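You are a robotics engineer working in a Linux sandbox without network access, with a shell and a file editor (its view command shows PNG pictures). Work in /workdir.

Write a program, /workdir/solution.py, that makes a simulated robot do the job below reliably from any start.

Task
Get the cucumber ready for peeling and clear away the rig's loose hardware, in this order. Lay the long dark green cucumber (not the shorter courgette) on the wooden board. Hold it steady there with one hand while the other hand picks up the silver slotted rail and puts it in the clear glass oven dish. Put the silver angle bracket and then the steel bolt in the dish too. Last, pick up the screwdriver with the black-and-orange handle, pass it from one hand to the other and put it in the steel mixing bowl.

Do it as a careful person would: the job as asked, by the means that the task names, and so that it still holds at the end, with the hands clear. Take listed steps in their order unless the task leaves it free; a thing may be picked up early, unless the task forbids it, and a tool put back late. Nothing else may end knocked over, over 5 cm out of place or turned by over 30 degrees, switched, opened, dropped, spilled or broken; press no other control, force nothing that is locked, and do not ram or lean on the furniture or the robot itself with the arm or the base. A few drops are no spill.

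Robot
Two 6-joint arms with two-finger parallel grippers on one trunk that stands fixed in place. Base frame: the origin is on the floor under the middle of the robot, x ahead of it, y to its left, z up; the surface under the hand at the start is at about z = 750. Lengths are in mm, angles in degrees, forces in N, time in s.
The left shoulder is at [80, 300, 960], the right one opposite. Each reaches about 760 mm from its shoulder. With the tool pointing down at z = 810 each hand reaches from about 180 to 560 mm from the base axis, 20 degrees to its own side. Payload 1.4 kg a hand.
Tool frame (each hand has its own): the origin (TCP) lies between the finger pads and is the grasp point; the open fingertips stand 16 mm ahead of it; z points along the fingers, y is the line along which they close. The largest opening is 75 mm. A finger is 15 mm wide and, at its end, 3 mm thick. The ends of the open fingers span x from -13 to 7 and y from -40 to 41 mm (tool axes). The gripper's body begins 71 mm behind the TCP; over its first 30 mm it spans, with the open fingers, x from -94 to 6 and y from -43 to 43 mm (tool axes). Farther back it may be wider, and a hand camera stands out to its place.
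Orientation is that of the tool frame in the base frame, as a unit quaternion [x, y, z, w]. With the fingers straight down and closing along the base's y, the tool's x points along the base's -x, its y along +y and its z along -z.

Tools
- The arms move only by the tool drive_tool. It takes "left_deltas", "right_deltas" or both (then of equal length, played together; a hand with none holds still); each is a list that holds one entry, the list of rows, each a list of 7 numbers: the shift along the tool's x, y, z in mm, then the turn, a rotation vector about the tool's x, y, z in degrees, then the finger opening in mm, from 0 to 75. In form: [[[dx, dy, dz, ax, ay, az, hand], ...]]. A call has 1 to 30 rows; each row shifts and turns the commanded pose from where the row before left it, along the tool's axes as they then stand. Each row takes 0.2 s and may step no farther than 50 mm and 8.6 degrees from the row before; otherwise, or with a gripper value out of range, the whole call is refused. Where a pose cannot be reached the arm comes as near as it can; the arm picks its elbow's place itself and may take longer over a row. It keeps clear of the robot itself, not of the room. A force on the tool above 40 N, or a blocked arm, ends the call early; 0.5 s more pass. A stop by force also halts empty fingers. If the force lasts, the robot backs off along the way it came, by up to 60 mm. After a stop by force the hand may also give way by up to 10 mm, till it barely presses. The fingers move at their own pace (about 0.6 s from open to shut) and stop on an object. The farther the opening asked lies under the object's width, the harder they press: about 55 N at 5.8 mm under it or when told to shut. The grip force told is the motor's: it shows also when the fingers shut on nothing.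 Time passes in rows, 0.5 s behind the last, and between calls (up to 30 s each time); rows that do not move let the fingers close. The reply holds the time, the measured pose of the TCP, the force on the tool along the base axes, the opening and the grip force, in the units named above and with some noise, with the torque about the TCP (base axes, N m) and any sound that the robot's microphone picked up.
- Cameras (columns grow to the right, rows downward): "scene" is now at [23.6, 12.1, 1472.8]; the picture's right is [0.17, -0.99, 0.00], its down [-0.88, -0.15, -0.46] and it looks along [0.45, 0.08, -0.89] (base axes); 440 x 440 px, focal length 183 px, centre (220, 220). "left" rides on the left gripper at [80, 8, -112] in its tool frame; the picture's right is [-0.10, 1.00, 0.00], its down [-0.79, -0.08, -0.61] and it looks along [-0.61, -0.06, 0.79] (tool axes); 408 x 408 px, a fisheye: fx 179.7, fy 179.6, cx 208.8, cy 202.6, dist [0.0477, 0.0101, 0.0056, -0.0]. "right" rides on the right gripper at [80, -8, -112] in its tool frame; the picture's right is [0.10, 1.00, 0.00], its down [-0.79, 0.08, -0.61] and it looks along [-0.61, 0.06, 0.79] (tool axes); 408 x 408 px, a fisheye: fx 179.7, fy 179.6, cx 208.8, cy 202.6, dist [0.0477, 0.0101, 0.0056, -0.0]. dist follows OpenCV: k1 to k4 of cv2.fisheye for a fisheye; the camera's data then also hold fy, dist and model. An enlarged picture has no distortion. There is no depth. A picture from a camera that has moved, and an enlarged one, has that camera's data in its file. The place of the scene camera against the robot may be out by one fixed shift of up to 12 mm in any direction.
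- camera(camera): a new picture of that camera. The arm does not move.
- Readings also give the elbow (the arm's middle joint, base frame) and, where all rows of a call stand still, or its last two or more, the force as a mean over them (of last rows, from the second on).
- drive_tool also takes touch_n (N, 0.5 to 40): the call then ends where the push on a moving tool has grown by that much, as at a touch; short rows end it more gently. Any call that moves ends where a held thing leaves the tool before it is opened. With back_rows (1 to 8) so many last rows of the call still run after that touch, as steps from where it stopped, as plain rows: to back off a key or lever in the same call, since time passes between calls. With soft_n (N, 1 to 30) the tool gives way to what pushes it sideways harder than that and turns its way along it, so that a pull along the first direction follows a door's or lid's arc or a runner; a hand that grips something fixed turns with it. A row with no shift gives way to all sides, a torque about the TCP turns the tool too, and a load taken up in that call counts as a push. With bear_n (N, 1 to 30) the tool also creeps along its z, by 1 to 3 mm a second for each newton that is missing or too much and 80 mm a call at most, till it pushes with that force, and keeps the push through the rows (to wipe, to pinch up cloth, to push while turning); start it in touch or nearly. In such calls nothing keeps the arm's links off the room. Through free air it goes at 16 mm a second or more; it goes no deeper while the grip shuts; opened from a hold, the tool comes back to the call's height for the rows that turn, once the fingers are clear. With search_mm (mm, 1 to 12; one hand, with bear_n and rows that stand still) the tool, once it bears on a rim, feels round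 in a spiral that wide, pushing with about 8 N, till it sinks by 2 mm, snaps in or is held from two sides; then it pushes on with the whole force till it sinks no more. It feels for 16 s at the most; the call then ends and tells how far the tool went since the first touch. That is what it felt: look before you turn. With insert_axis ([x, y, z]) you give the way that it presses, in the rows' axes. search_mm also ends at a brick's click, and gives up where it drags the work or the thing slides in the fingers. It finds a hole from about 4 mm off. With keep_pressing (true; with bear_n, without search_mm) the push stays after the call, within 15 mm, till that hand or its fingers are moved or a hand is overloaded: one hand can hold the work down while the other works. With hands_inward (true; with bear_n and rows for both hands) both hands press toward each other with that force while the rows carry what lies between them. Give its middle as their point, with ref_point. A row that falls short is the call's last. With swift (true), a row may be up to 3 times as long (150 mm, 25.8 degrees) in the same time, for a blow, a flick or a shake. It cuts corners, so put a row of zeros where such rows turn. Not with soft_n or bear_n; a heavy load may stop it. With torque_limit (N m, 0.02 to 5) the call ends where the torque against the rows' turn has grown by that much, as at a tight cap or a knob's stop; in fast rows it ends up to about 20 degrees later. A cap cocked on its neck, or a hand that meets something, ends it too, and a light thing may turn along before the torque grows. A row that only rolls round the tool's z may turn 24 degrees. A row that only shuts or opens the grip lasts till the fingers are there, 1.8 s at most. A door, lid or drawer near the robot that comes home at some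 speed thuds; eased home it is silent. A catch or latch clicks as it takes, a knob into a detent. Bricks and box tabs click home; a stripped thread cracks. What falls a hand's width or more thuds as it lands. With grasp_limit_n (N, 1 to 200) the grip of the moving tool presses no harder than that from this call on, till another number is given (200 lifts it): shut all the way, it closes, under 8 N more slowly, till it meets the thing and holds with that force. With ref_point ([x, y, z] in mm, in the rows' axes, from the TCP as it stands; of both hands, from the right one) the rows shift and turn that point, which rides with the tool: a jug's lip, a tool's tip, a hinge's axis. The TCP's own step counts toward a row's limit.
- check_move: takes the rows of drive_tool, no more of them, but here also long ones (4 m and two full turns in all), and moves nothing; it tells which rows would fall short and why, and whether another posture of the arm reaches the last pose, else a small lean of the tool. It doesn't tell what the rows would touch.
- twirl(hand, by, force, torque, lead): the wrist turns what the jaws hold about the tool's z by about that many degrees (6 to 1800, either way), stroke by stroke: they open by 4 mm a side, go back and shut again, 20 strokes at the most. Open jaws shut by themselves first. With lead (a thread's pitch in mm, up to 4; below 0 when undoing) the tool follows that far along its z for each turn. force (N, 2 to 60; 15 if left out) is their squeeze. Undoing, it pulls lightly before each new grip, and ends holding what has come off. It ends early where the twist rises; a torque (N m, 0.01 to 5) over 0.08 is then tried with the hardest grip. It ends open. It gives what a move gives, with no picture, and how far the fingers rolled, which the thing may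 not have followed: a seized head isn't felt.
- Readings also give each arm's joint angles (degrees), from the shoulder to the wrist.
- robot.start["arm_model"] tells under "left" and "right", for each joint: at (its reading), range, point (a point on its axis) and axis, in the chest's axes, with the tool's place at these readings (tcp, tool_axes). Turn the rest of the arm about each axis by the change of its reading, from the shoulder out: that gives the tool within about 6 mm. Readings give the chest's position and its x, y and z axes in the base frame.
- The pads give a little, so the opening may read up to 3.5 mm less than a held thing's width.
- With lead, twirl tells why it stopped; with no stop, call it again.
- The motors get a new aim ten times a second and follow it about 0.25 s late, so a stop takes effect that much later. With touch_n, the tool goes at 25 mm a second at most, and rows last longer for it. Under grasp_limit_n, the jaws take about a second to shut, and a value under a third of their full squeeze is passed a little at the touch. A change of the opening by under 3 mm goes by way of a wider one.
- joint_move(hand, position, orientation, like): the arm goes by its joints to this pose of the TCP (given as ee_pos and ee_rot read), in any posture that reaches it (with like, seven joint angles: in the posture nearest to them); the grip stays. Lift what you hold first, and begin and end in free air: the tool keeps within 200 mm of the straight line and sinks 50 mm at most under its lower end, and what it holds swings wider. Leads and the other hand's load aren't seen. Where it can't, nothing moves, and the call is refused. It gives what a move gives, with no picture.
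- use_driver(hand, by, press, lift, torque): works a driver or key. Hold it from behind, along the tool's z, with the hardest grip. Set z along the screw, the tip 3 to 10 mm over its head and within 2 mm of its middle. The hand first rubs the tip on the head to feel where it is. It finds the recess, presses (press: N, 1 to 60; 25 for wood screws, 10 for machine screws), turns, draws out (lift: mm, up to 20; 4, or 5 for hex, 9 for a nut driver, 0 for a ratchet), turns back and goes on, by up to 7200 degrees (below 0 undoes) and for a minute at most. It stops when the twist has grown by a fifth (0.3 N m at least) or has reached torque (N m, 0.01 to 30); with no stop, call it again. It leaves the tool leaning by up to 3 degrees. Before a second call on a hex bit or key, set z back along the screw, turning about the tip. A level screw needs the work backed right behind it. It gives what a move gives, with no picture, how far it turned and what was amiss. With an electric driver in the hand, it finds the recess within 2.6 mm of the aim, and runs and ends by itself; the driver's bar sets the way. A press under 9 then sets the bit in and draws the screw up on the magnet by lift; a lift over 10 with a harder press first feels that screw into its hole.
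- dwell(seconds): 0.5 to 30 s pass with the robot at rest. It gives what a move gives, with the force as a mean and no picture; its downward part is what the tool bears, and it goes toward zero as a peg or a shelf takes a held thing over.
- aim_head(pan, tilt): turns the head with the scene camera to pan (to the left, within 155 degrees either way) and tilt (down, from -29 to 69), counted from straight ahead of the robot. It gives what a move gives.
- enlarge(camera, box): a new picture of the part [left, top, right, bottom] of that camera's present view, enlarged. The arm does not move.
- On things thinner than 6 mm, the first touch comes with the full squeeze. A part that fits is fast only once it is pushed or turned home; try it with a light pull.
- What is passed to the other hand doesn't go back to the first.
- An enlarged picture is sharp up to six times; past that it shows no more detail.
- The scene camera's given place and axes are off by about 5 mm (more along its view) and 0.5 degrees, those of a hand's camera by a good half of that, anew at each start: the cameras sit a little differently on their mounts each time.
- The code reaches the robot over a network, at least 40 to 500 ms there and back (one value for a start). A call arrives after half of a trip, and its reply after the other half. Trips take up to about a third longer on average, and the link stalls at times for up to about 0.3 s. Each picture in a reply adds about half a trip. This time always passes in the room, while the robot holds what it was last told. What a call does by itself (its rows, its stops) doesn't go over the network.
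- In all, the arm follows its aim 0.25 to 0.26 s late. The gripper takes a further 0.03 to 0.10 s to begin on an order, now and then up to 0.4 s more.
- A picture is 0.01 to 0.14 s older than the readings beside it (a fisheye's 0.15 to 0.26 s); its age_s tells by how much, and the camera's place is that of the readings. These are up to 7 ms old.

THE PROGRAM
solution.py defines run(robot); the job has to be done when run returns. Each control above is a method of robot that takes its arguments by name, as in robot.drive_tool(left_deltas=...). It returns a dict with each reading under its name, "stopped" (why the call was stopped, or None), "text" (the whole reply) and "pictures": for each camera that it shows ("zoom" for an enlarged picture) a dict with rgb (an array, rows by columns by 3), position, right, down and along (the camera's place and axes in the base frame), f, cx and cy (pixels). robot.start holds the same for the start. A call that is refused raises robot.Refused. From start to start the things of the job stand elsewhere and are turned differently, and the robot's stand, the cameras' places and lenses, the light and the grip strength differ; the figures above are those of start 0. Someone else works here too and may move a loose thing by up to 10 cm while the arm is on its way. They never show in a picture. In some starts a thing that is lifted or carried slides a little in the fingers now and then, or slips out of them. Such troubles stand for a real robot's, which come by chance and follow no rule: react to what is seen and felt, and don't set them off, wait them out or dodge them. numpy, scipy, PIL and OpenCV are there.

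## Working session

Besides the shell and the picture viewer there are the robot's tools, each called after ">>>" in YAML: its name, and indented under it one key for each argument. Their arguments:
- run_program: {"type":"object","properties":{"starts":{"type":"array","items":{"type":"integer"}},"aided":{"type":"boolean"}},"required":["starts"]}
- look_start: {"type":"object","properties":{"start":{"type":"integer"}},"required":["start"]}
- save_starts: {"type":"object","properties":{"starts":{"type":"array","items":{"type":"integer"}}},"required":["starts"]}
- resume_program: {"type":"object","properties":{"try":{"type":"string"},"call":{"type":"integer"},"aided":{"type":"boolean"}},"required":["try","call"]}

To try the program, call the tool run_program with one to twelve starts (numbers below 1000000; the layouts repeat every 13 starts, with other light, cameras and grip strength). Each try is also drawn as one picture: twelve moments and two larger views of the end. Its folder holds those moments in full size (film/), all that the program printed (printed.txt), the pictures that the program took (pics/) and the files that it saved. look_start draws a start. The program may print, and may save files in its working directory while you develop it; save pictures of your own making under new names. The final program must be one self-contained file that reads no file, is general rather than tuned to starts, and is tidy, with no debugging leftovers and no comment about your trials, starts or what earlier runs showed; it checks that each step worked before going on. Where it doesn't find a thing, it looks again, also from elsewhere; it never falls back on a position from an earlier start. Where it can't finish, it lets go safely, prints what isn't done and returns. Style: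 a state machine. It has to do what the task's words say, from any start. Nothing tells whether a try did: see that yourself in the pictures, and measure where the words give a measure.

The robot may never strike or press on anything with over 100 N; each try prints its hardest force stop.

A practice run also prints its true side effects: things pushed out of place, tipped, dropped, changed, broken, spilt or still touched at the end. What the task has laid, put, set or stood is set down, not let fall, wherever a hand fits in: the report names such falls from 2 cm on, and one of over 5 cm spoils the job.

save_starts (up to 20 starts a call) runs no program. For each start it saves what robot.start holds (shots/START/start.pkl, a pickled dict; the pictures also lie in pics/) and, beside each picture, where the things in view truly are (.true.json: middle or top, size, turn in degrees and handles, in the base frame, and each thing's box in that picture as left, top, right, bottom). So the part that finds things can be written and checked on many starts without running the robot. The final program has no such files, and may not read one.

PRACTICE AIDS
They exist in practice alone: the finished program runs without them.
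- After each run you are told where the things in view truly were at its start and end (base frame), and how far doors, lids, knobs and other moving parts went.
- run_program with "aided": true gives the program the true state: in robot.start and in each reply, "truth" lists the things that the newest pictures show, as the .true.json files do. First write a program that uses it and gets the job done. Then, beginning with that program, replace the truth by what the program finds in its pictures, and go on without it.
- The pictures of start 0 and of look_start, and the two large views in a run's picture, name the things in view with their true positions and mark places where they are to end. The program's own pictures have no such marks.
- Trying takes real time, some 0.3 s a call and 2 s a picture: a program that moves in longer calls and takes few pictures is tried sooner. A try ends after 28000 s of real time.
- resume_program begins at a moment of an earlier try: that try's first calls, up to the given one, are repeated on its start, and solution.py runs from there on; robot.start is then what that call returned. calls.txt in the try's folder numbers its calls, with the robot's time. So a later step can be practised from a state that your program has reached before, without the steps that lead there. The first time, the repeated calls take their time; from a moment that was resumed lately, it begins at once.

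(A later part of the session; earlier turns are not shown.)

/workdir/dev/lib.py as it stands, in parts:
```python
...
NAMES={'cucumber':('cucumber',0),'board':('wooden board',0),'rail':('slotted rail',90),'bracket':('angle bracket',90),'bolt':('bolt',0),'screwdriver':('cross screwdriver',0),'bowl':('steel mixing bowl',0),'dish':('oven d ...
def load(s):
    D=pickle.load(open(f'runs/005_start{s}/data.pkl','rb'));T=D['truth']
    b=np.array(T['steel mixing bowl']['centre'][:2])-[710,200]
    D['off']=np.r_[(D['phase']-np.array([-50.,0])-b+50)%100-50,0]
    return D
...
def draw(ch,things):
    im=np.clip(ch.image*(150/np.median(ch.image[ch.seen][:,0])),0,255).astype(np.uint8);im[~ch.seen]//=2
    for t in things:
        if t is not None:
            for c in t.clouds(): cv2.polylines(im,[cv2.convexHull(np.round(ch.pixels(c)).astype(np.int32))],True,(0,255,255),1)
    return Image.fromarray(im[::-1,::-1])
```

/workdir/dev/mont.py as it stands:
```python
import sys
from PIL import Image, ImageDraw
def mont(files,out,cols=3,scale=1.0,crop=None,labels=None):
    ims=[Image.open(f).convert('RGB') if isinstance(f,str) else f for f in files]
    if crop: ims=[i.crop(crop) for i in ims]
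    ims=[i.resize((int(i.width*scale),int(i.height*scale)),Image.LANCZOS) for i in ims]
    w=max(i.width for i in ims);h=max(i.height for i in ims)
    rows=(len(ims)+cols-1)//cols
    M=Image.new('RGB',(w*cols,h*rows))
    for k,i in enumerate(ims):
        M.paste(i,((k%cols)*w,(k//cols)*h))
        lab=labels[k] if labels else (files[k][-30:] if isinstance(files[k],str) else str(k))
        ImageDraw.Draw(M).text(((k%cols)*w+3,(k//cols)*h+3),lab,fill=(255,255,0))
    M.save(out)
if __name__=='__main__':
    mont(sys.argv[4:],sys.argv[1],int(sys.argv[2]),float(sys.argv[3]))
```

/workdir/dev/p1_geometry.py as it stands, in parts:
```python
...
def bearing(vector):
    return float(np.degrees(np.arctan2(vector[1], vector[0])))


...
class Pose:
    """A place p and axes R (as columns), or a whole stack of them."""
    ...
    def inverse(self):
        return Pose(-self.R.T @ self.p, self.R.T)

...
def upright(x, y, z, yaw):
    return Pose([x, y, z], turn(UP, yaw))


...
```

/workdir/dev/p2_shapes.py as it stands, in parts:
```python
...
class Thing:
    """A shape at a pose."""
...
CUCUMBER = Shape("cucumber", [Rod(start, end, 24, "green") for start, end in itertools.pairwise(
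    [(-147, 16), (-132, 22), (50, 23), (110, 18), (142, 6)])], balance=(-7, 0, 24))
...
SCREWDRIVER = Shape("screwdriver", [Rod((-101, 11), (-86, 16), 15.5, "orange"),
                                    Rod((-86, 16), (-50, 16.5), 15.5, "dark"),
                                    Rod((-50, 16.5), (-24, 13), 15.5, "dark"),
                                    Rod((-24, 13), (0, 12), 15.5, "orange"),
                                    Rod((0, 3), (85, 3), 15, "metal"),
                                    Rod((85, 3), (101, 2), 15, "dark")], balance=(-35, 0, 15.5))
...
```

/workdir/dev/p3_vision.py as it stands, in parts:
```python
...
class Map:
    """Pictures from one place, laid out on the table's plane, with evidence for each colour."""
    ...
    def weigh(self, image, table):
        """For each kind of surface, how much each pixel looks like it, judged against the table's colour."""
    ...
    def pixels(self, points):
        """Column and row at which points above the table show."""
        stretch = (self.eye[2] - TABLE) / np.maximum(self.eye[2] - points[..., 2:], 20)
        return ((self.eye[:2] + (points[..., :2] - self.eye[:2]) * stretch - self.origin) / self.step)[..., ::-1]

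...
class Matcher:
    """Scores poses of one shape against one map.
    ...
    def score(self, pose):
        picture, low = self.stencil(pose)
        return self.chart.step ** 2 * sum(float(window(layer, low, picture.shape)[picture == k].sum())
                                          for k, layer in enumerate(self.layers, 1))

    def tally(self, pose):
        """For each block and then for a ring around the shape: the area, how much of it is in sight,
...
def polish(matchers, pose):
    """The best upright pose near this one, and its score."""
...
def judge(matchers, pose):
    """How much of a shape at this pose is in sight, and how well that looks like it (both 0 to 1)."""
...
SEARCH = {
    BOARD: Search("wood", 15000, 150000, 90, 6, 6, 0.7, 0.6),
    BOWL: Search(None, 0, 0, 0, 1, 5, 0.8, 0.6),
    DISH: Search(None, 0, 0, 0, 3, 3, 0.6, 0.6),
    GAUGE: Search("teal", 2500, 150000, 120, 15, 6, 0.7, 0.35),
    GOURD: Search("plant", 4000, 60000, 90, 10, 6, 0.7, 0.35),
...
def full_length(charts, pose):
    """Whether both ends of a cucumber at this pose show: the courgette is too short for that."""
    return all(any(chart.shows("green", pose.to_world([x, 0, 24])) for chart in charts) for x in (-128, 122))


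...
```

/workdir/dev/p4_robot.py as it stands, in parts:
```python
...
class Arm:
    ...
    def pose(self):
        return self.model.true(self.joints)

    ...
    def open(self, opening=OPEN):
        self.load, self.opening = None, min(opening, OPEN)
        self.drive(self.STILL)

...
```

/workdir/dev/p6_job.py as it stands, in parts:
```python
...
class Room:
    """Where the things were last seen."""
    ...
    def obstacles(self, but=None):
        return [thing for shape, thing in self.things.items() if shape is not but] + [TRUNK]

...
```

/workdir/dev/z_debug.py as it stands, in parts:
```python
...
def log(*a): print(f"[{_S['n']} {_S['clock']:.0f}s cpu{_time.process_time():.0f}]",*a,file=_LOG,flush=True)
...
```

>>> run_program:
  starts: [0]
  aided: true

```text
start 0: the program ran to its end; ended at 412 s after 261 calls; force stops 0; side effects: screwdriver was dropped, not set down; cross screwdriver was let fall 9 cm into its place; picture: runs/008_start0/film.png
truly, at the start (base frame, mm): cucumber middle [330.0, 365.0, 774.0], turned 39.0 degrees; board top [470.0, 20.0, 772.0], turned 180.0 degrees; slotted rail middle [481.0, -222.0, 760.0], turned 90.0 degrees; oven dish middle [680.0, -266.0, 780.0], turned 96.0 degrees; angle bracket middle [480.0, -253.0, 770.0], turned 90.0 degrees; bolt middle [341.0, -147.0, 759.0], turned -145.0 degrees; cross screwdriver middle [450.0, -330.0, 765.0], turned -180.0 degrees; steel mixing bowl middle [710.0, 200.0, 800.0], turned 90.0 degrees; bottle gourd middle [382.0, -502.0, 794.0], turned 151.0 degrees; wooden board middle [470.0, 20.0, 761.0], turned 180.0 degrees; sizing gauge middle [350.0, 630.0, 868.0], turned 90.0 degrees; gauge plunger middle [350.0, 630.0, 1057.0], slid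 to -0.0 (shut 0.0, open 123.0); produce tray middle [740.0, 435.0, 759.0], turned -179.0 degrees; courgette middle [750.0, 395.0, 776.0], turned 178.0 degrees; aubergine middle [740.0, 475.0, 794.0], turned -177.0 degrees
truly, at the end (base frame, mm): cucumber middle [473.0, 19.0, 796.0], turned -1.0 degrees; board top [470.0, 20.0, 772.0], turned 180.0 degrees; slotted rail middle [707.0, -262.0, 766.0], turned 27.0 degrees; oven dish middle [680.0, -266.0, 780.0], turned 96.0 degrees; angle bracket middle [667.0, -320.0, 776.0], turned 95.0 degrees; cross screwdriver middle [402.0, 173.0, 758.0], turned -14.0 degrees; steel mixing bowl middle [710.0, 200.0, 800.0], turned 90.0 degrees; bottle gourd middle [382.0, -502.0, 794.0], turned 151.0 degrees; gauge plunger middle [350.0, 630.0, 1057.0], slid to -0.0 (shut 0.0, open 123.0); sizing gauge middle [350.0, 630.0, 868.0], turned 90.0 degrees; wooden board middle [470.0, 20.0, 761.0], turned 180.0 degrees
truly, parts that move: gauge plunger slides from 0 (shut) to 123 (open) mm: -0 at the start, -0 to -0 on the way, -0 at the end
Setback: the right hand cannot get at the screwdriver.
Setback: the left hand cannot bring the screwdriver to the bowl.
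Setback: the left hand cannot bring the screwdriver to the bowl.
Setback: the left hand cannot bring the screwdriver to the bowl.
Setback: the left hand cannot bring the screwdriver to the bowl.
Setback: the left hand cannot bring the screwdriver to the bowl.
Setback: the left hand cannot bring the screwdriver to the bowl.
Setback: the left hand cannot bring the screwdriver to the bowl.
Setback: the left hand cannot bring the screwdriver to the bowl.
Not done: pass the screwdriver from hand to hand and put it in the bowl.
```

```bash
cd /workdir && grep -v "route\|notice \(bowl\|gourd\|gauge\|board\)" runs/008_start0/log.txt | sed 's/ cpu[0-9]*//; s/  */ /g' | cut -c1-150 | sed -n '14,215p'
```

```text
[14 20s] right travel [ 230. -450. 950.] lean0 yaw-0 err [ 1.5 -1.1 2. ] q [-35. -1. 112. 69. 90. -35.]
[21 20s] notice dish True [ 689. -264. 750.] 95 v1.00 m0.90 err [3. 3. 0.] yaw -1 tilt 0/0
[21 20s] notice cucumber NONE
[21 20s] notice screwdriver True [846. 462. 750.] -42 v1.00 m0.65 err [-252. 844. 0.] yaw 138 tilt 0/0
[21 20s] notice rail True [ 492. -223. 750.] 0 v0.77 m0.98 err [-2. 0. 0.] yaw 0 tilt 0/0
[21 20s] notice bracket True [ 493. -254. 750.] 180 v0.84 m0.94 err [-0. -0. 0.] yaw 0 tilt 0/0
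[21 20s] notice bolt True [ 354. -147. 750.] -146 v1.00 m0.68 err [-1. -0. -0.] yaw -1 tilt 0/0
[22 30s] left grip 75 -> 74.9 0.0
[23 33s] left travel [420. 300. 940.] lean10 yaw-0 err [-0.8 0.2 0.2] q [-2. 17. 93. 60. 87. -1.]
[24 33s] left look [-0.2 -0.4 0.4] [0.1 0.1 0.2] 
[25 33s] left tips True [ 78.2 3.2 -109.7]
[32 33s] notice cucumber True [342. 363. 750.] 38 v1.00 m0.89 err [-3. -1. 0.] yaw -1 tilt 0/0
[32 33s] right travel [ 230. -450. 950.] lean0 yaw-0 err [ 1.5 -1.1 2. ] q [-35. -1. 112. 69. 90. -35.]
[32 33s] == PICK cucumber
[33 43s] left travel [337. 358. 843.] lean12 yaw38 err [0.1 2. 1.6] q [-16. 8. 127. 35. 92. 23.]
[34 45s] left grip 75 -> 74.9 0.1
[35 45s] left look [-0.6 1.4 1.9] [-0.1 -0.2 -0.2] 
[36 45s] notice cucumber True [338. 361. 750.] 40 v0.93 m0.93 err [-8. 0. 0.] yaw 1 tilt 0/0
[37 48s] left grip 75 -> 74.9 0.1
[38 49s] left glide [332. 357. 843.] err [ 0.3 0.8 -0.3] 0.1 F [2.8, 2.0, 0.2]
[40 52s] left feel [332. 357. 822.] left 0.0 err [ 0.1 -0.6 0. ]
[45 59s] left feel [332. 357. 773.] left 0.0 err [0.5 0.1 0.9]
[46 59s] left look [0.6 1.1 0.2] [-0.1 -0.1 0. ] 
[47 59s] descend True [332. 357. 773.] lean12 yaw40 at [-7. -0. 23.] err [-8. 0. 0.] yaw 1 tilt 0/0
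[48 64s] left grip 0 -> 43.4 13.7
[48 64s] == PLACE cucumber
[51 73s] left travel [473. 19. 863.] lean12 yaw-0 err [ 0.2 0.1 -5.9] q [33. 53. 54. 64. 94. 33.]
[52 73s] left look [-2.1 1.8 1.2] [ 0.5 -0.2 -0.1] held err [-6. 1. 1.] yaw 1 tilt 3/1
[53 73s] set_down [473. 19. 793.] lean12 yaw-0 low 772.0
[54 75s] left glide [473. 19. 863.] err [-0.2 0.4 4.7] 0.3 F [-4.9, 4.3, -4.8]
[55 76s] left glide [473. 19. 863.] err [ 1.8 -0.7 3. ] 0.5 F [-2.3, 1.1, -2.1]
[57 80s] left glide [475. 19. 846.] err [-0.6 0.4 -3.3] 0.3 F [0.6, -0.8, -1.9]
[61 86s] left feel [473. 19. 805.] left 0.0 err [-0.8 0.7 -2.3]
[62 87s] left glide [473. 19. 805.] err [-1.7 1.2 0.9] 0.4 F [-4.9, 4.3, -3.0]
[63 90s] left glide [473. 19. 786.] err [ 1.4 -0.5 10. ] 0.2 F [1.7, -1.2, 1.9]
[64 91s] left grip 57 -> 57.6 0.0
[65 93s] left glide [479. 16. 810.] err [-0.8 -0.5 -0.7] 0.2 F [1.2, -1.6, -1.1]
[66 95s] left glide [479. 15. 864.] err [-0.4 0.6 0.5] 0.3 F [-0.6, -0.1, -2.9]
[67 97s] left grip 75 -> 74.9 0.0
[67 97s] == CHECK cucumber
[68 97s] left look [-0.2 0.2 0.5] [ 0. -0.1 0. ] 
[69 97s] notice cucumber True [476. 20. 772.] -0 v0.91 m0.95 err [-11. 1. 0.] yaw 1 tilt 0/0
[69 97s] == FIND rail
[69 97s] == HOLD rail
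[70 100s] left travel [469. 20. 865.] lean12 yaw-0 err [-2.9 1.3 -6.8] q [33. 52. 56. 63. 93. 33.]
[71 101s] left grip 75 -> 74.9 0.1
[72 101s] left look [0.3 0.7 0.1] [ 0. -0. 0.1] 
[73 101s] notice cucumber True [476. 19. 772.] -1 v0.96 m0.92 err [-11. 1. 0.] yaw 0 tilt 0/0
[74 104s] left grip 75 -> 74.9 0.0
[75 106s] left glide [469. 19. 865.] err [ 0.2 -0.7 1.1] 0.3 F [-3.2, 2.2, -1.0]
[76 107s] left glide [470. 18. 859.] err [ 1.7 -1.8 5.7] 0.6 F [-6.2, 3.8, -0.4]
[77 108s] left glide [471. 17. 859.] err [ 2. -1.5 2.8] 0.3 F [-0.1, 0.4, 1.9]
[78 110s] left glide [470. 19. 851.] err [-1.1 0.1 -4.3] 0.1 F [1.9, -0.1, 0.2]
[79 111s] left feel [469. 19. 844.] left 0.0 err [-0.6 0.4 0.9]
[80 112s] left glide [469. 19. 835.] err [ 2.1 -1.2 3.5] 0.3 F [-1.0, 0.0, 1.0]
[81 114s] left glide [469. 19. 825.] err [-1.2 0.9 -3.2] 0.2 F [0.7, -0.7, 1.3]
[84 119s] left feel [469. 19. 795.] left 0.0 err [-1.4 0.1 -2.3]
[85 120s] left glide [469. 19. 795.] err [-2.5 0.6 -2.3] 0.6 F [1.3, -1.0, -0.8]
[86 121s] left glide [469. 19. 795.] err [1.5 1. 1.5] 0.3 F [-0.1, 0.3, -0.9]
[87 121s] left look [0. 0. 0.] [0. 0. 0.] 
[88 121s] descend True [469. 19. 795.] lean12 yaw-1 at [-7. 0. 23.] err [-11. 1. 0.] yaw 0 tilt 0/0
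[89 126s] left grip 0 -> 44.4 8.5
[90 127s] left glide [471. 19. 792.] err [0.3 0.6 4.2] 0.2 F [0.3, -0.6, 3.9]
[90 127s] == PICK rail
[91 130s] right travel [ 340. -260. 920.] lean0 yaw-0 err [-0.6 3.5 0.6] q [ 7. 13. 104. 63. 89. 8.]
[92 130s] right look [12.5 -0.6 1.9] [-1.2 -0.9 -3.1] 
[93 130s] right tips True [ 79. -7.9 -113.3]
[94 135s] right travel [ 428. -223. 839.] lean36 yaw-0 err [-1.2 -4.3 -0.9] q [ 14. 11. 133. 2. 97. 8.]
[95 136s] right grip 75 -> 74.9 0.0
[96 136s] right look [-3.1 -0.9 -1.4] [0.3 0.3 0.4] 
[97 136s] notice rail True [ 494. -222. 750.] 0 v0.80 m1.00 err [1. 1. 0.] yaw 0 tilt 0/0
[97 136s] notice bracket True [ 495. -254. 750.] 180 v0.85 m0.92 err [-3. -0. 0.] yaw 0 tilt 0/0
[98 140s] right grip 44 -> 43.9 0.0
[99 141s] right glide [ 430. -222. 839.] err [ 0.1 -0.7 0.9] 0.2 F [-2.9, -2.8, -0.3]
[104 148s] right feel [ 430. -222. 794.] left 0.0 err [-0.8 0.2 0.7]
[107 152s] right feel [ 430. -222. 769.] left 0.0 err [0.7 0.5 0.9]
[108 152s] right look [0. 0. 0.] [0. 0. 0.] 
[109 152s] descend True [ 430. -222. 769.] lean36 yaw-0 at [-64. 0. 19.] err [1. 1. 0.] yaw 0 tilt 0/0
[110 155s] right grip 0 -> 19.4 55.4
[110 155s] == PLACE rail
[112 162s] right travel [ 684. -212. 868.] lean39 yaw-80 err [-0.3 3.5 10.7] q [ 10. 58. 47. 42. 111. 74.]
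[113 162s] right look [-2. 3.6 1.2] [0.1 0.2 0.3] held err [ 2. -0. -1.] yaw 4 tilt 28/28
[114 162s] notice dish True [ 689. -264. 750.] 95 v0.46 m0.93 err [3. 3. 0.] yaw -1 tilt 0/0
[114 162s] set_down [ 684. -212. 792.] lean39 yaw-80 low 756.0
[115 164s] right glide [ 684. -212. 868.] err [2.4 1. 2. ] 0.5 F [-3.8, -0.1, 0.8]
[116 166s] right glide [ 684. -212. 868.] err [ 1.1 -0.6 0. ] 0.3 F [2.7, 1.2, 0.5]
[119 170s] right glide [ 684. -212. 836.] err [ 0.9 1.7 -2.7] 0.2 F [2.5, 0.3, -0.1]
[122 175s] right feel [ 684. -212. 804.] left 0.0 err [ 0. -2.1 0.6]
[123 177s] right glide [ 684. -212. 788.] err [0.8 0.4 2. ] 0.2 F [-2.0, -0.3, 1.4]
[124 179s] right grip 33 -> 33.4 0.0
[125 180s] right glide [ 686. -212. 804.] err [ 0.2 0.8 -4.7] 0.3 F [0.3, 0.3, -2.2]
[126 183s] right glide [ 686. -211. 861.] err [-0.8 0.3 0.8] 0.1 F [-0.5, 0.0, -2.7]
[127 184s] right grip 75 -> 74.9 0.1
[127 184s] == CHECK rail
[128 184s] right look [ 0.4 -1.7 0.3] [-0.1 0. -0.2] 
[129 184s] notice rail True [ 717. -260. 756.] -64 v0.87 m0.98 err [-4. -0. 0.] yaw -1 tilt 0/0
[130 187s] left grip 75 -> 74.9 0.1
[131 190s] left glide [473. 19. 865.] err [ 0.8 2.9 -8.4] 0.9 F [5.3, -3.6, -1.1]
[132 195s] left travel [300. 320. 960.] lean0 yaw-0 err [-1.1 -1.5 -0.6] q [ -6. 2. 108. 72. 87. -5.]
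[132 195s] == FIND bracket
[132 195s] == PICK bracket
[133 200s] right travel [ 495. -236. 849.] lean36 yaw-0 err [ 2.1 -2.7 -1.1] q [ 10. 22. 115. 7. 95. 5.]
[134 202s] right grip 75 -> 74.9 0.1
[135 202s] right look [ 0.5 0.6 -0.6] [ 0. -0. -0.] 
[136 202s] notice bracket True [ 493. -255. 750.] 180 v0.99 m0.94 err [-1. 1. 0.] yaw 0 tilt 0/0
[137 204s] right grip 34 -> 33.6 0.0
[138 206s] right glide [ 493. -237. 849.] err [0. 0.2 0.7] 0.4 F [3.3, -0.4, -1.0]
[139 207s] right glide [ 493. -237. 841.] err [1. 1.8 4. ] 0.4 F [0.9, -0.5, 1.2]
[143 212s] right feel [ 493. -237. 814.] left 0.0 err [-1.1 1.2 -0.4]
[144 214s] right glide [ 493. -237. 814.] err [ 1.6 -0.1 0.7] 0.4 F [-5.7, -0.6, 1.4]
[145 215s] right glide [ 493. -237. 814.] err [-0.5 1.3 -0.4] 0.3 F [-6.8, -1.9, 0.0]
[149 221s] right feel [ 493. -237. 779.] left 0.0 err [-0.3 0.7 -0.8]
[150 221s] right look [0. 0. 0.] [0. 0. 0.] 
[151 221s] descend True [ 493. -237. 779.] lean36 yaw-0 at [ 0. -18. 29.] err [-1. 1. 0.] yaw 0 tilt 0/0
[152 223s] right grip 0 -> 4.1 54.7
[152 223s] == PLACE bracket
[154 228s] right travel [ 674. -304. 860.] lean36 yaw5 err [ 1.2 -0.4 9.2] q [-1. 59. 46. 39. 85. -8.]
[155 228s] right look [-1.2 0.4 -1.4] [-0.1 0.1 -0.1] held err [-2. 1. 2.] yaw -0 tilt 4/1
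[156 228s] notice dish True [ 689. -264. 750.] 95 v0.67 m0.95 err [3. 3. 0.] yaw -1 tilt 0/0
[156 228s] set_down [ 674. -304. 784.] lean36 yaw5 low 756.0
[157 231s] right glide [ 674. -304. 860.] err [-1.4 2.2 1. ] 0.1 F [-6.9, -0.3, 0.7]
[163 240s] right glide [ 674. -304. 796.] err [-3. -2. -4.7] 1.1 F [-5.4, 1.0, 0.7]
[163 240s] right feel [ 674. -304. 796.] left 0.0 err [-3. -2. -4.7]
[164 242s] right glide [ 674. -304. 796.] err [ 0.7 1. -3.4] 0.3 F [2.6, -0.7, -3.6]
[165 243s] right glide [ 674. -304. 796.] err [-1.3 -1.8 -1.4] 0.5 F [-1.3, 0.9, -3.2]
[166 244s] right glide [ 674. -304. 796.] err [0.2 0.5 0.6] 0.1 F [-0.5, 0.1, -1.4]
[167 246s] right glide [ 674. -304. 780.] err [2.4 1.7 9.2] 1.1 F [-4.8, 0.9, 0.8]
[168 248s] right grip 18 -> 18.2 0.0
[169 250s] right glide [ 676. -302. 804.] err [ 2. 0.2 -6. ] 0.1 F [2.9, -0.5, -1.8]
[170 252s] right glide [ 678. -302. 859.] err [-1.1 0.2 -0.2] 0.1 F [0.2, 0.3, -2.1]
[171 254s] right grip 75 -> 74.9 0.1
[171 254s] == CHECK bracket
[172 254s] right look [0. 0. 0.] [0. 0. 0.] 
[173 254s] notice bracket True [ 679. -319. 756.] -174 v0.71 m0.96 err [ 0. -2. 0.] yaw 1 tilt 0/0
[173 254s] notice rail True [ 717. -262. 756.] -63 v0.65 m0.77 err [-2. -2. 0.] yaw 0 tilt 0/0
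[173 254s] == FIND bolt
[173 254s] == PICK bolt
[174 261s] right travel [ 354. -147. 837.] lean36 yaw34 err [ 2.7 -1.6 1.2] q [ 26. 3. 142. -1. 85. -10.]
[175 263s] right grip 75 -> 74.9 0.0
[176 263s] right look [ 3.8 -3.3 -1.7] [-0.5 -0.5 -0.2] 
[177 263s] notice bolt True [ 352. -148. 750.] -144 v1.00 m0.82 err [ 1. -0. -0.] yaw 1 tilt 0/0
[178 266s] right grip 36 -> 36.0 0.1
[179 267s] right glide [ 352. -148. 837.] err [ 0.1 -0.5 0.9] 0.6 F [4.1, 0.3, 0.1]
[184 274s] right feel [ 352. -148. 791.] left 0.0 err [0.1 0.4 0.5]
[187 278s] right feel [ 352. -148. 767.] left 0.0 err [-0.8 -0.7 -0.6]
[188 278s] right look [0. 0. 0.] [0. 0. 0.] 
[189 278s] descend True [ 352. -148. 767.] lean36 yaw36 at [ 0. 0. 17.] err [ 1. -0. -0.] yaw 1 tilt 0/0
[190 281s] right grip 0 -> 8.4 55.0
[190 281s] == PLACE bolt
[192 287s] right travel [ 658. -257. 851.] lean36 yaw5 err [-2.1 2.3 3.2] q [ 4. 54. 60. 31. 88. -4.]
[193 287s] right look [0. 0. 0.] [0. 0. 0.] held err [-1. 4. -0.] yaw 1 tilt 1/1
[194 287s] notice dish True [ 689. -264. 750.] 95 v0.67 m0.93 err [3. 3. 0.] yaw -1 tilt 0/0
[194 287s] set_down [ 658. -257. 775.] lean36 yaw5 low 757.8
[195 290s] right glide [ 658. -257. 851.] err [-0.4 -0.6 0.7] 0.4 F [-11.7, -0.1, -0.7]
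[201 299s] right feel [ 658. -257. 787.] left 0.0 err [ 0.9 -0.7 0.7]
[202 302s] right glide [ 658. -257. 771.] err [ 0.2 -0. 1.5] 0.2 F [-3.3, 0.6, 2.1]
[203 303s] right grip 22 -> 22.1 0.1
[204 305s] right glide [ 658. -256. 787.] err [-0.4 -0.5 -8.2] 0.8 F [-6.5, -0.2, -1.6]
[205 308s] right glide [ 657. -257. 839.] err [-0.9 -0.5 -0.4] 0.1 F [-0.2, 0.2, -2.2]
[206 309s] right grip 75 -> 74.9 0.1
[206 309s] == CHECK bolt
[207 309s] right look [0. 0. 0.] [0. 0. 0.] 
[208 309s] notice bolt True [ 659. -257. 756.] -177 v0.31 m0.88 err [-0. 4. -0.] yaw -1 tilt 0/0
[208 309s] notice rail True [ 722. -266. 756.] -61 v0.46 m0.76 err [4. 1. 0.] yaw 2 tilt 0/0
[208 309s] notice bracket False [ 679. -319. 756.] -174 v0.50 m0.37 err [ 0. -2. 0.] yaw 1 tilt 0/0
[208 309s] == FIND screwdriver
[208 309s] == PICK screwdriver
[208 309s] !! TROUBLE the right hand cannot get at the screwdriver
[208 309s] == RECOVER screwdriver
[208 309s] left travel [300. 320. 960.] lean0 yaw-0 err [-1.1 -1.5 -0.6] q [ -6. 2. 108. 72. 87. -5.]
[209 317s] right travel [ 230. -450. 950.] lean0 yaw-0 err [-1.9 -0.9 1. ] q [-36. -5. 116. 69. 89. -39.]
[209 317s] == FIND screwdriver
[209 317s] right travel [ 230. -450. 950.] lean0 yaw-0 err [-1.9 -0.9 1. ] q [-36. -5. 116. 69. 89. -39.]
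[209 317s] left travel [300. 320. 960.] lean0 yaw-0 err [-1.1 -1.5 -0.6] q [ -6. 2. 108. 72. 87. -5.]
[216 317s] notice dish True [ 690. -264. 750.] 95 v0.92 m0.90 err [3. 2. 0.] yaw -1 tilt 0/0
[216 317s] notice cucumber True [488. 19. 772.] -1 v1.00 m0.91 err [1. 1. 0.] yaw 0 tilt 0/0
[216 317s] notice screwdriver True [ 462. -329. 750.] 178 v1.00 m0.71 err [ 1. -2. 0.] yaw -2 tilt 0/0
[216 317s] left travel [300. 320. 960.] lean0 yaw-0 err [-1.1 -1.5 -0.6] q [ -6. 2. 108. 72. 87. -5.]
[216 317s] == PICK screwdriver
[217 329s] right travel [ 530. -331. 839.] lean12 yaw-2 err [3.2 0. 4.4] q [-4. 46. 70. 52. 88. -5.]
[218 330s] right grip 75 -> 74.9 0.0
[219 330s] right look [-0.7 1. 1.5] [ 0.3 -0. -0.1] 
[220 330s] notice screwdriver True [ 462. -330. 750.] 179 v0.93 m0.78 err [-0. -1. 0.] yaw -1 tilt 0/0
[221 334s] right grip 60 -> 60.0 0.2
[222 335s] right glide [ 530. -331. 839.] err [-2.4 0.4 -4.3] 0.3 F [0.9, -0.8, 1.7]
[223 337s] right glide [ 529. -331. 826.] err [1.1 0.1 4.8] 0.4 F [-0.7, -0.5, 1.3]
[226 341s] right feel [ 530. -331. 807.] left 0.0 err [-0. -0.1 -0.6]
[228 344s] right glide [ 530. -331. 788.] err [ 0.6 -0. -2.9] 0.3 F [-3.5, -0.2, 1.1]
[230 347s] right feel [ 530. -331. 769.] left 0.0 err [-1.5 1.2 -0.3]
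[231 348s] right glide [ 530. -331. 769.] err [-1.7 0.7 -1.1] 0.6 F [-5.6, -0.7, 0.7]
[232 349s] right glide [ 530. -331. 769.] err [ 0.7 -1.4 -0.8] 0.3 F [2.4, 1.2, 0.2]
[233 349s] right look [ 0.5 1.9 -0.3] [0.1 0. 0.1] 
[234 349s] descend True [ 530. -331. 769.] lean12 yaw-1 at [-68. -0. 19.] err [-0. -1. 0.] yaw -1 tilt 0/0
[235 352s] right grip 0 -> 32.4 54.9
[235 352s] == HAND_OVER screwdriver
[236 355s] left grip 60 -> 60.5 0.1
[236 355s] left travel [300. 320. 960.] lean0 yaw-0 err [-3.8 -1.8 -0.4] q [ -6. 1. 108. 72. 87. -5.]
[240 372s] right travel [343. 218. 850.] lean80 yaw172 err [2.3 4.8 6.1] q [ 60. 53. 112. -65. 67. -95.]
[241 372s] right look [ 2.3 -1.7 -4. ] [-0.6 -0.2 -0.1] held err [-1. 0. -0.] yaw 0 tilt 83/80
[242 372s] slide [-1.9 0. 4. -0. -4. 0. ] err [-3. 0. -4.] yaw 4 tilt 83/80
[243 376s] left travel [396. 245. 913.] lean33 yaw-8 err [ 3.2 1.2 -0.1] q [ -6. 20. 101. 55. 55. -16.]
[244 376s] left look [-0.2 2. -1.5] [ 0.1 0.2 -0. ] 
```

View /workdir/runs/008_start0/film.png

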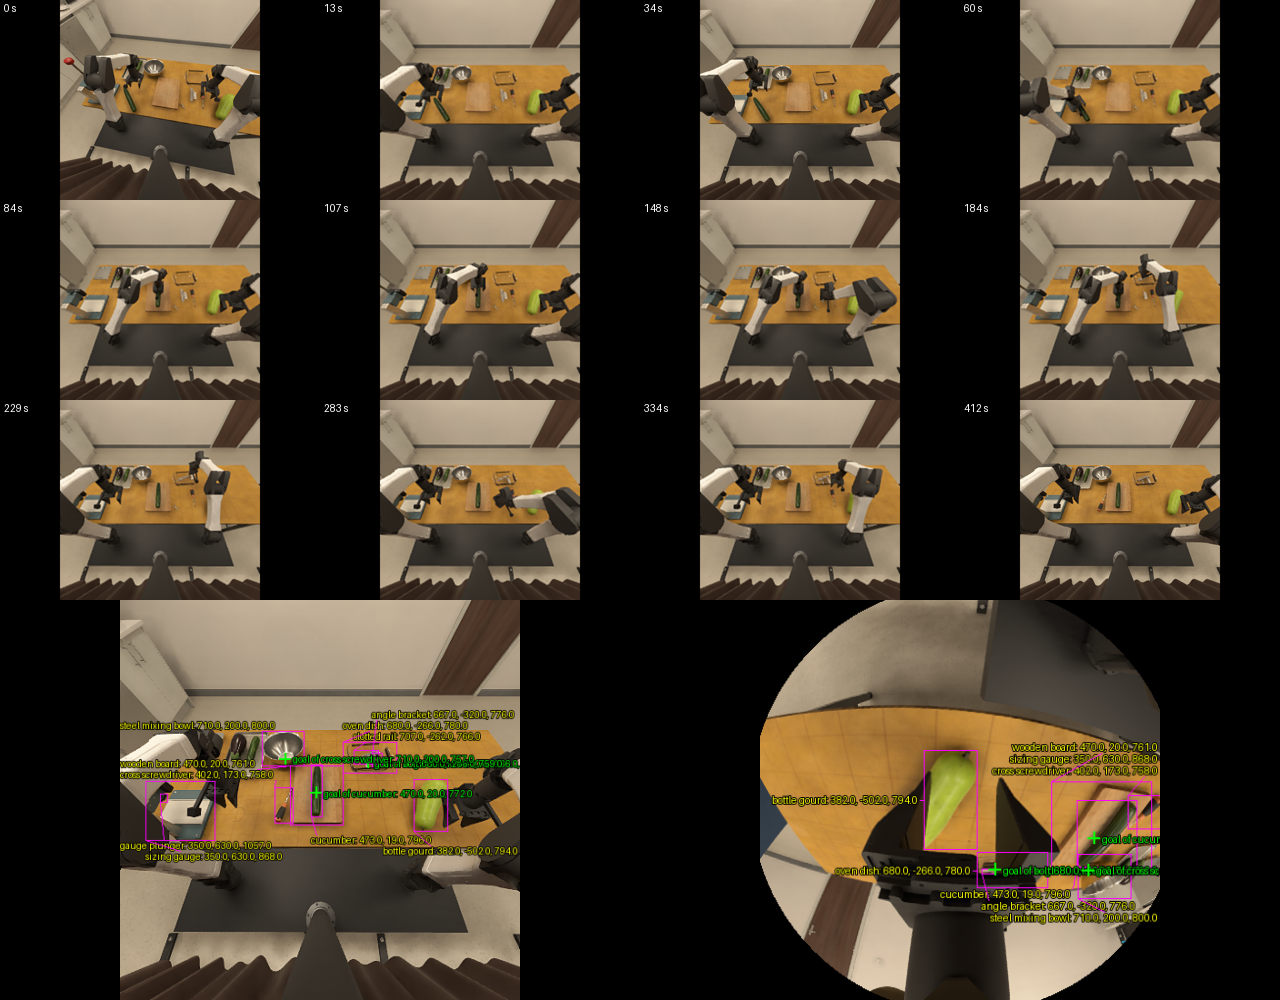

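```bash
cd /workdir && cat > dev/L <<'E'
#!/bin/sh
# L run from to [grep -v pattern]
awk -v a=$2 -v b=$3 '{n=substr($1,2)+0; if (substr($1,1,1)!="[" || (n>=a && n<=b)) print}' runs/$1/log.txt | grep -v "route\|notice \(bowl\|gourd\|gauge\|board\) True${4:+\\|$4}" | sed 's/ [0-9]*s cpu[0-9]*\]/]/; s/  */ /g; s/\. / /g; s/\.\]/]/g; s/\[ /[/g' | cut -c1-150
E
chmod +x dev/L; dev/L 008_start0 244 270 | head -42; dev/L 008_start0 10 14
```

```text
[244] left look [-0.2 2 -1.5] [0.1 0.2 -0 ] 
[245] right grip 0 -> 31.9 55.1
[246] slide [-0.5 0 -1 0 0 0 ] err [-3 -1 -3] yaw 4 tilt 83/80
[247] left glide [399 231 892] err [0.1 -1 0.5] 0.1 F [0.4, -0.6, 1.8]
[252] left feel [404 207 855] left 0.0 err [0.7 0.2 0.5]
[253] left grip 0 -> 23.3 54.6
[254] right grip 58 -> 58.1 0.0
[255] right glide [339 154 865] err [1.9 0.5 2.2] 0.9 F [0.7, 2.4, -1.3]
[256] left grip 0 -> 23.3 55.5
[259] right travel [230 -450 950] lean0 yaw-0 err [1.4 0.3 4.2] q [-36 -4 115 70 89 -39]
[259] == PLACE screwdriver
[259] !! TROUBLE the left hand cannot bring the screwdriver to the bowl
[259] == RECOVER screwdriver
[259] right travel [230 -450 950] lean0 yaw-0 err [1.4 0.3 4.2] q [-36 -4 115 70 89 -39]
[259] == PLACE screwdriver
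[259] !! TROUBLE the left hand cannot bring the screwdriver to the bowl
[259] == RECOVER screwdriver
[259] right travel [230 -450 950] lean0 yaw-0 err [1.4 0.3 4.2] q [-36 -4 115 70 89 -39]
[259] == PLACE screwdriver
[259] !! TROUBLE the left hand cannot bring the screwdriver to the bowl
[259] == RECOVER screwdriver
[259] right travel [230 -450 950] lean0 yaw-0 err [1.4 0.3 4.2] q [-36 -4 115 70 89 -39]
[259] == PLACE screwdriver
[259] !! TROUBLE the left hand cannot bring the screwdriver to the bowl
[259] == RECOVER screwdriver
[259] right travel [230 -450 950] lean0 yaw-0 err [1.4 0.3 4.2] q [-36 -4 115 70 89 -39]
[259] == PLACE screwdriver
[259] !! TROUBLE the left hand cannot bring the screwdriver to the bowl
[259] == RECOVER screwdriver
[259] right travel [230 -450 950] lean0 yaw-0 err [1.4 0.3 4.2] q [-36 -4 115 70 89 -39]
[259] == PLACE screwdriver
[259] !! TROUBLE the left hand cannot bring the screwdriver to the bowl
[259] == RECOVER screwdriver
[259] right travel [230 -450 950] lean0 yaw-0 err [1.4 0.3 4.2] q [-36 -4 115 70 89 -39]
[259] == PLACE screwdriver
[259] !! TROUBLE the left hand cannot bring the screwdriver to the bowl
[259] == RECOVER screwdriver
[259] right travel [230 -450 950] lean0 yaw-0 err [1.4 0.3 4.2] q [-36 -4 115 70 89 -39]
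[259] == PLACE screwdriver
[259] !! TROUBLE the left hand cannot bring the screwdriver to the bowl
[259] == FINISH screwdriver
[260] left grip 37 -> 37.2 0.0
[12] left look [12.6 -2.9 -1.8] [2.6 -0.9 -1 ] 
[13] left tips False [80.4 7.7 -112 ]
[13] notice dish True [689 -264 750] 95 v1.00 m0.90 err [3 3 0] yaw -1 tilt 0/0
[13] notice gauge NONE
[13] notice cucumber NONE
[13] notice screwdriver True [462 -330 750] 178 v1.00 m0.72 err [-0 -1 0] yaw -2 tilt 0/0
[13] notice rail True [492 -223 750] 0 v1.00 m0.98 err [-2 0 0] yaw 0 tilt 0/0
[13] notice bracket True [493 -254 750] 180 v0.84 m0.94 err [-0 -0 0] yaw 0 tilt 0/0
[13] notice bolt True [353 -147 750] -146 v1.00 m0.66 err [-1 -1 -0] yaw -1 tilt 0/0
[13] notice cucumber NONE
[13] notice cucumber NONE
[13] == FIND cucumber
[14] left travel [300 320 960] lean0 yaw-0 err [-1 -0.3 -0.3] q [-6 1 108 72 88 -5]
[14] right travel [230 -450 950] lean0 yaw-0 err [1.5 -1.1 2 ] q [-35 -1 112 69 90 -35]
```

```bash
cd /workdir && cat >> dev/lib.py <<'E'
SH={s.name:s for s in SEARCH}
NAMES.update(gourd=('bottle gourd',0),gauge=('sizing gauge',90))
def stream(f):
    with open(f,'rb') as h:
        while True:
            try: yield pickle.load(h)
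            except EOFError: return
@functools.lru_cache(maxsize=6)
def chart(f):
    d=np.load(f);m=Map.__new__(Map);m.image=d['image'].astype(np.float32);m.seen=d['seen'];m.eye=d['eye'];m.origin=d['origin'];m.table=d['table'];m.step=1.0
    m.evidence=m.weigh(m.image,m.table);return m
def room_of(r,key='before'):
    room=Room();room.things={SH[k]:Thing(SH[k],Pose(*v)) for k,v in r[key].items() if k in SH};return room
def charts_of(run,r): return [chart(f'runs/{run}/{f}') for f in r['files']]
def true_pose(r,name):
    t=r['truth'].get(NAMES[name][0])
    if not t: return None
    sh=SH[name];P=upright(*(np.array(t['centre'])+r['off']),t['yaw']+NAMES[name][1]);P=P@Pose(-(sh.low+sh.high)/2)
    P.p[2]=750 if P.p[2]<753 else P.p[2];return P
def perr(r,t):
    P=true_pose(r,t.shape.name)
    if P is None: return '?'
    e=P.inverse()@t.pose;p=t.shape.period or 1e-9
    return f"{e.p[0]:.0f},{e.p[1]:.0f},{(bearing(e.R[:,0])+p/2)%p-p/2:.0f}"
def crop(ch,im,p,h,scale=1):
    c,rw=ch.pixels(np.array(p,float));W,H=im.size;x,y=W-1-c,H-1-rw
    return im.crop((int(x-h),int(y-h),int(x+h),int(y+h))).resize((int(2*h*scale),)*2,Image.BICUBIC)
def evid(ch,*cols):
    a=np.stack([(ch.evidence[c]+1)*127*ch.seen if c else np.zeros(ch.seen.shape) for c in cols],-1).astype(np.uint8);return Image.fromarray(a[::-1,::-1])
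from mont import mont
E
cat > dev/c4.py <<'E'
from lib import *
run='008_start0';N=list(stream(f'runs/{run}/notices.pkl'));ims=[]
r=[r for r in N if r['shape']=='cucumber' and len(r['files'])==2][0];P=true_pose(r,'cucumber')
for ch in charts_of(run,r):
    ims.append(crop(ch,draw(ch,[Thing(CUCUMBER,P)]),P.p,200));print(judge([Matcher(ch,CUCUMBER,room_of(r).obstacles(CUCUMBER))],P),full_length([ch],P))
r=[r for r in N if r['shape']=='screwdriver' and r['n']==21][0];P=true_pose(r,'screwdriver');ch=charts_of(run,r)[0];F=room_of(r,'after').things[SCREWDRIVER]
m=Matcher(ch,SCREWDRIVER,room_of(r).obstacles(SCREWDRIVER));print(m.score(P),polish([m],P)[0],m.score(F.pose),'\n',m.tally(polish([m],P)[1]).T,'\n',m.tally(F.pose).T)
ims+=[crop(ch,draw(ch,[F]),F.pose.p,133,1.5),crop(ch,evid(ch,'orange','metal','dark'),F.pose.p,133,1.5)]
ims+=[crop(ch,draw(ch,[Thing(SCREWDRIVER,P)]),P.p,133,1.5),crop(ch,evid(ch,'orange','metal','dark'),P.p,133,1.5)]
r=[r for r in N if r['shape']=='screwdriver' and r['n']==220][0];ch=charts_of(run,r)[0]
ims+=[crop(ch,draw(ch,[Thing(SCREWDRIVER,P)]),P.p,133,1.5),crop(ch,evid(ch,'orange','metal','dark'),P.p,133,1.5)]
mont(ims,'view/a.png',4)
E
python dev/c4.py
```

```text
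(np.float64(0.8348568859583396), np.float64(0.9534606919073582)) False
(np.float64(0.8861413417826147), np.float64(0.9184445770776285)) False
1754.0513610839844 2186.5579528808594 2376.18204498291 
 [[ 321. 1368. 1024.  986.  665.  128. 3396.]
 [ 321. 1368. 1024.  986.  665.  128. 3396.]
 [ 263. 1186.  887.  607.  390.   41.    0.]] 
 [[ 607. 2292. 1250. 1009.  933.  147. 4250.]
 [ 607. 2292. 1250. 1009.  933.  147. 4250.]
 [   0. 2104. 1094.  170.  864.  118.   89.]]
```

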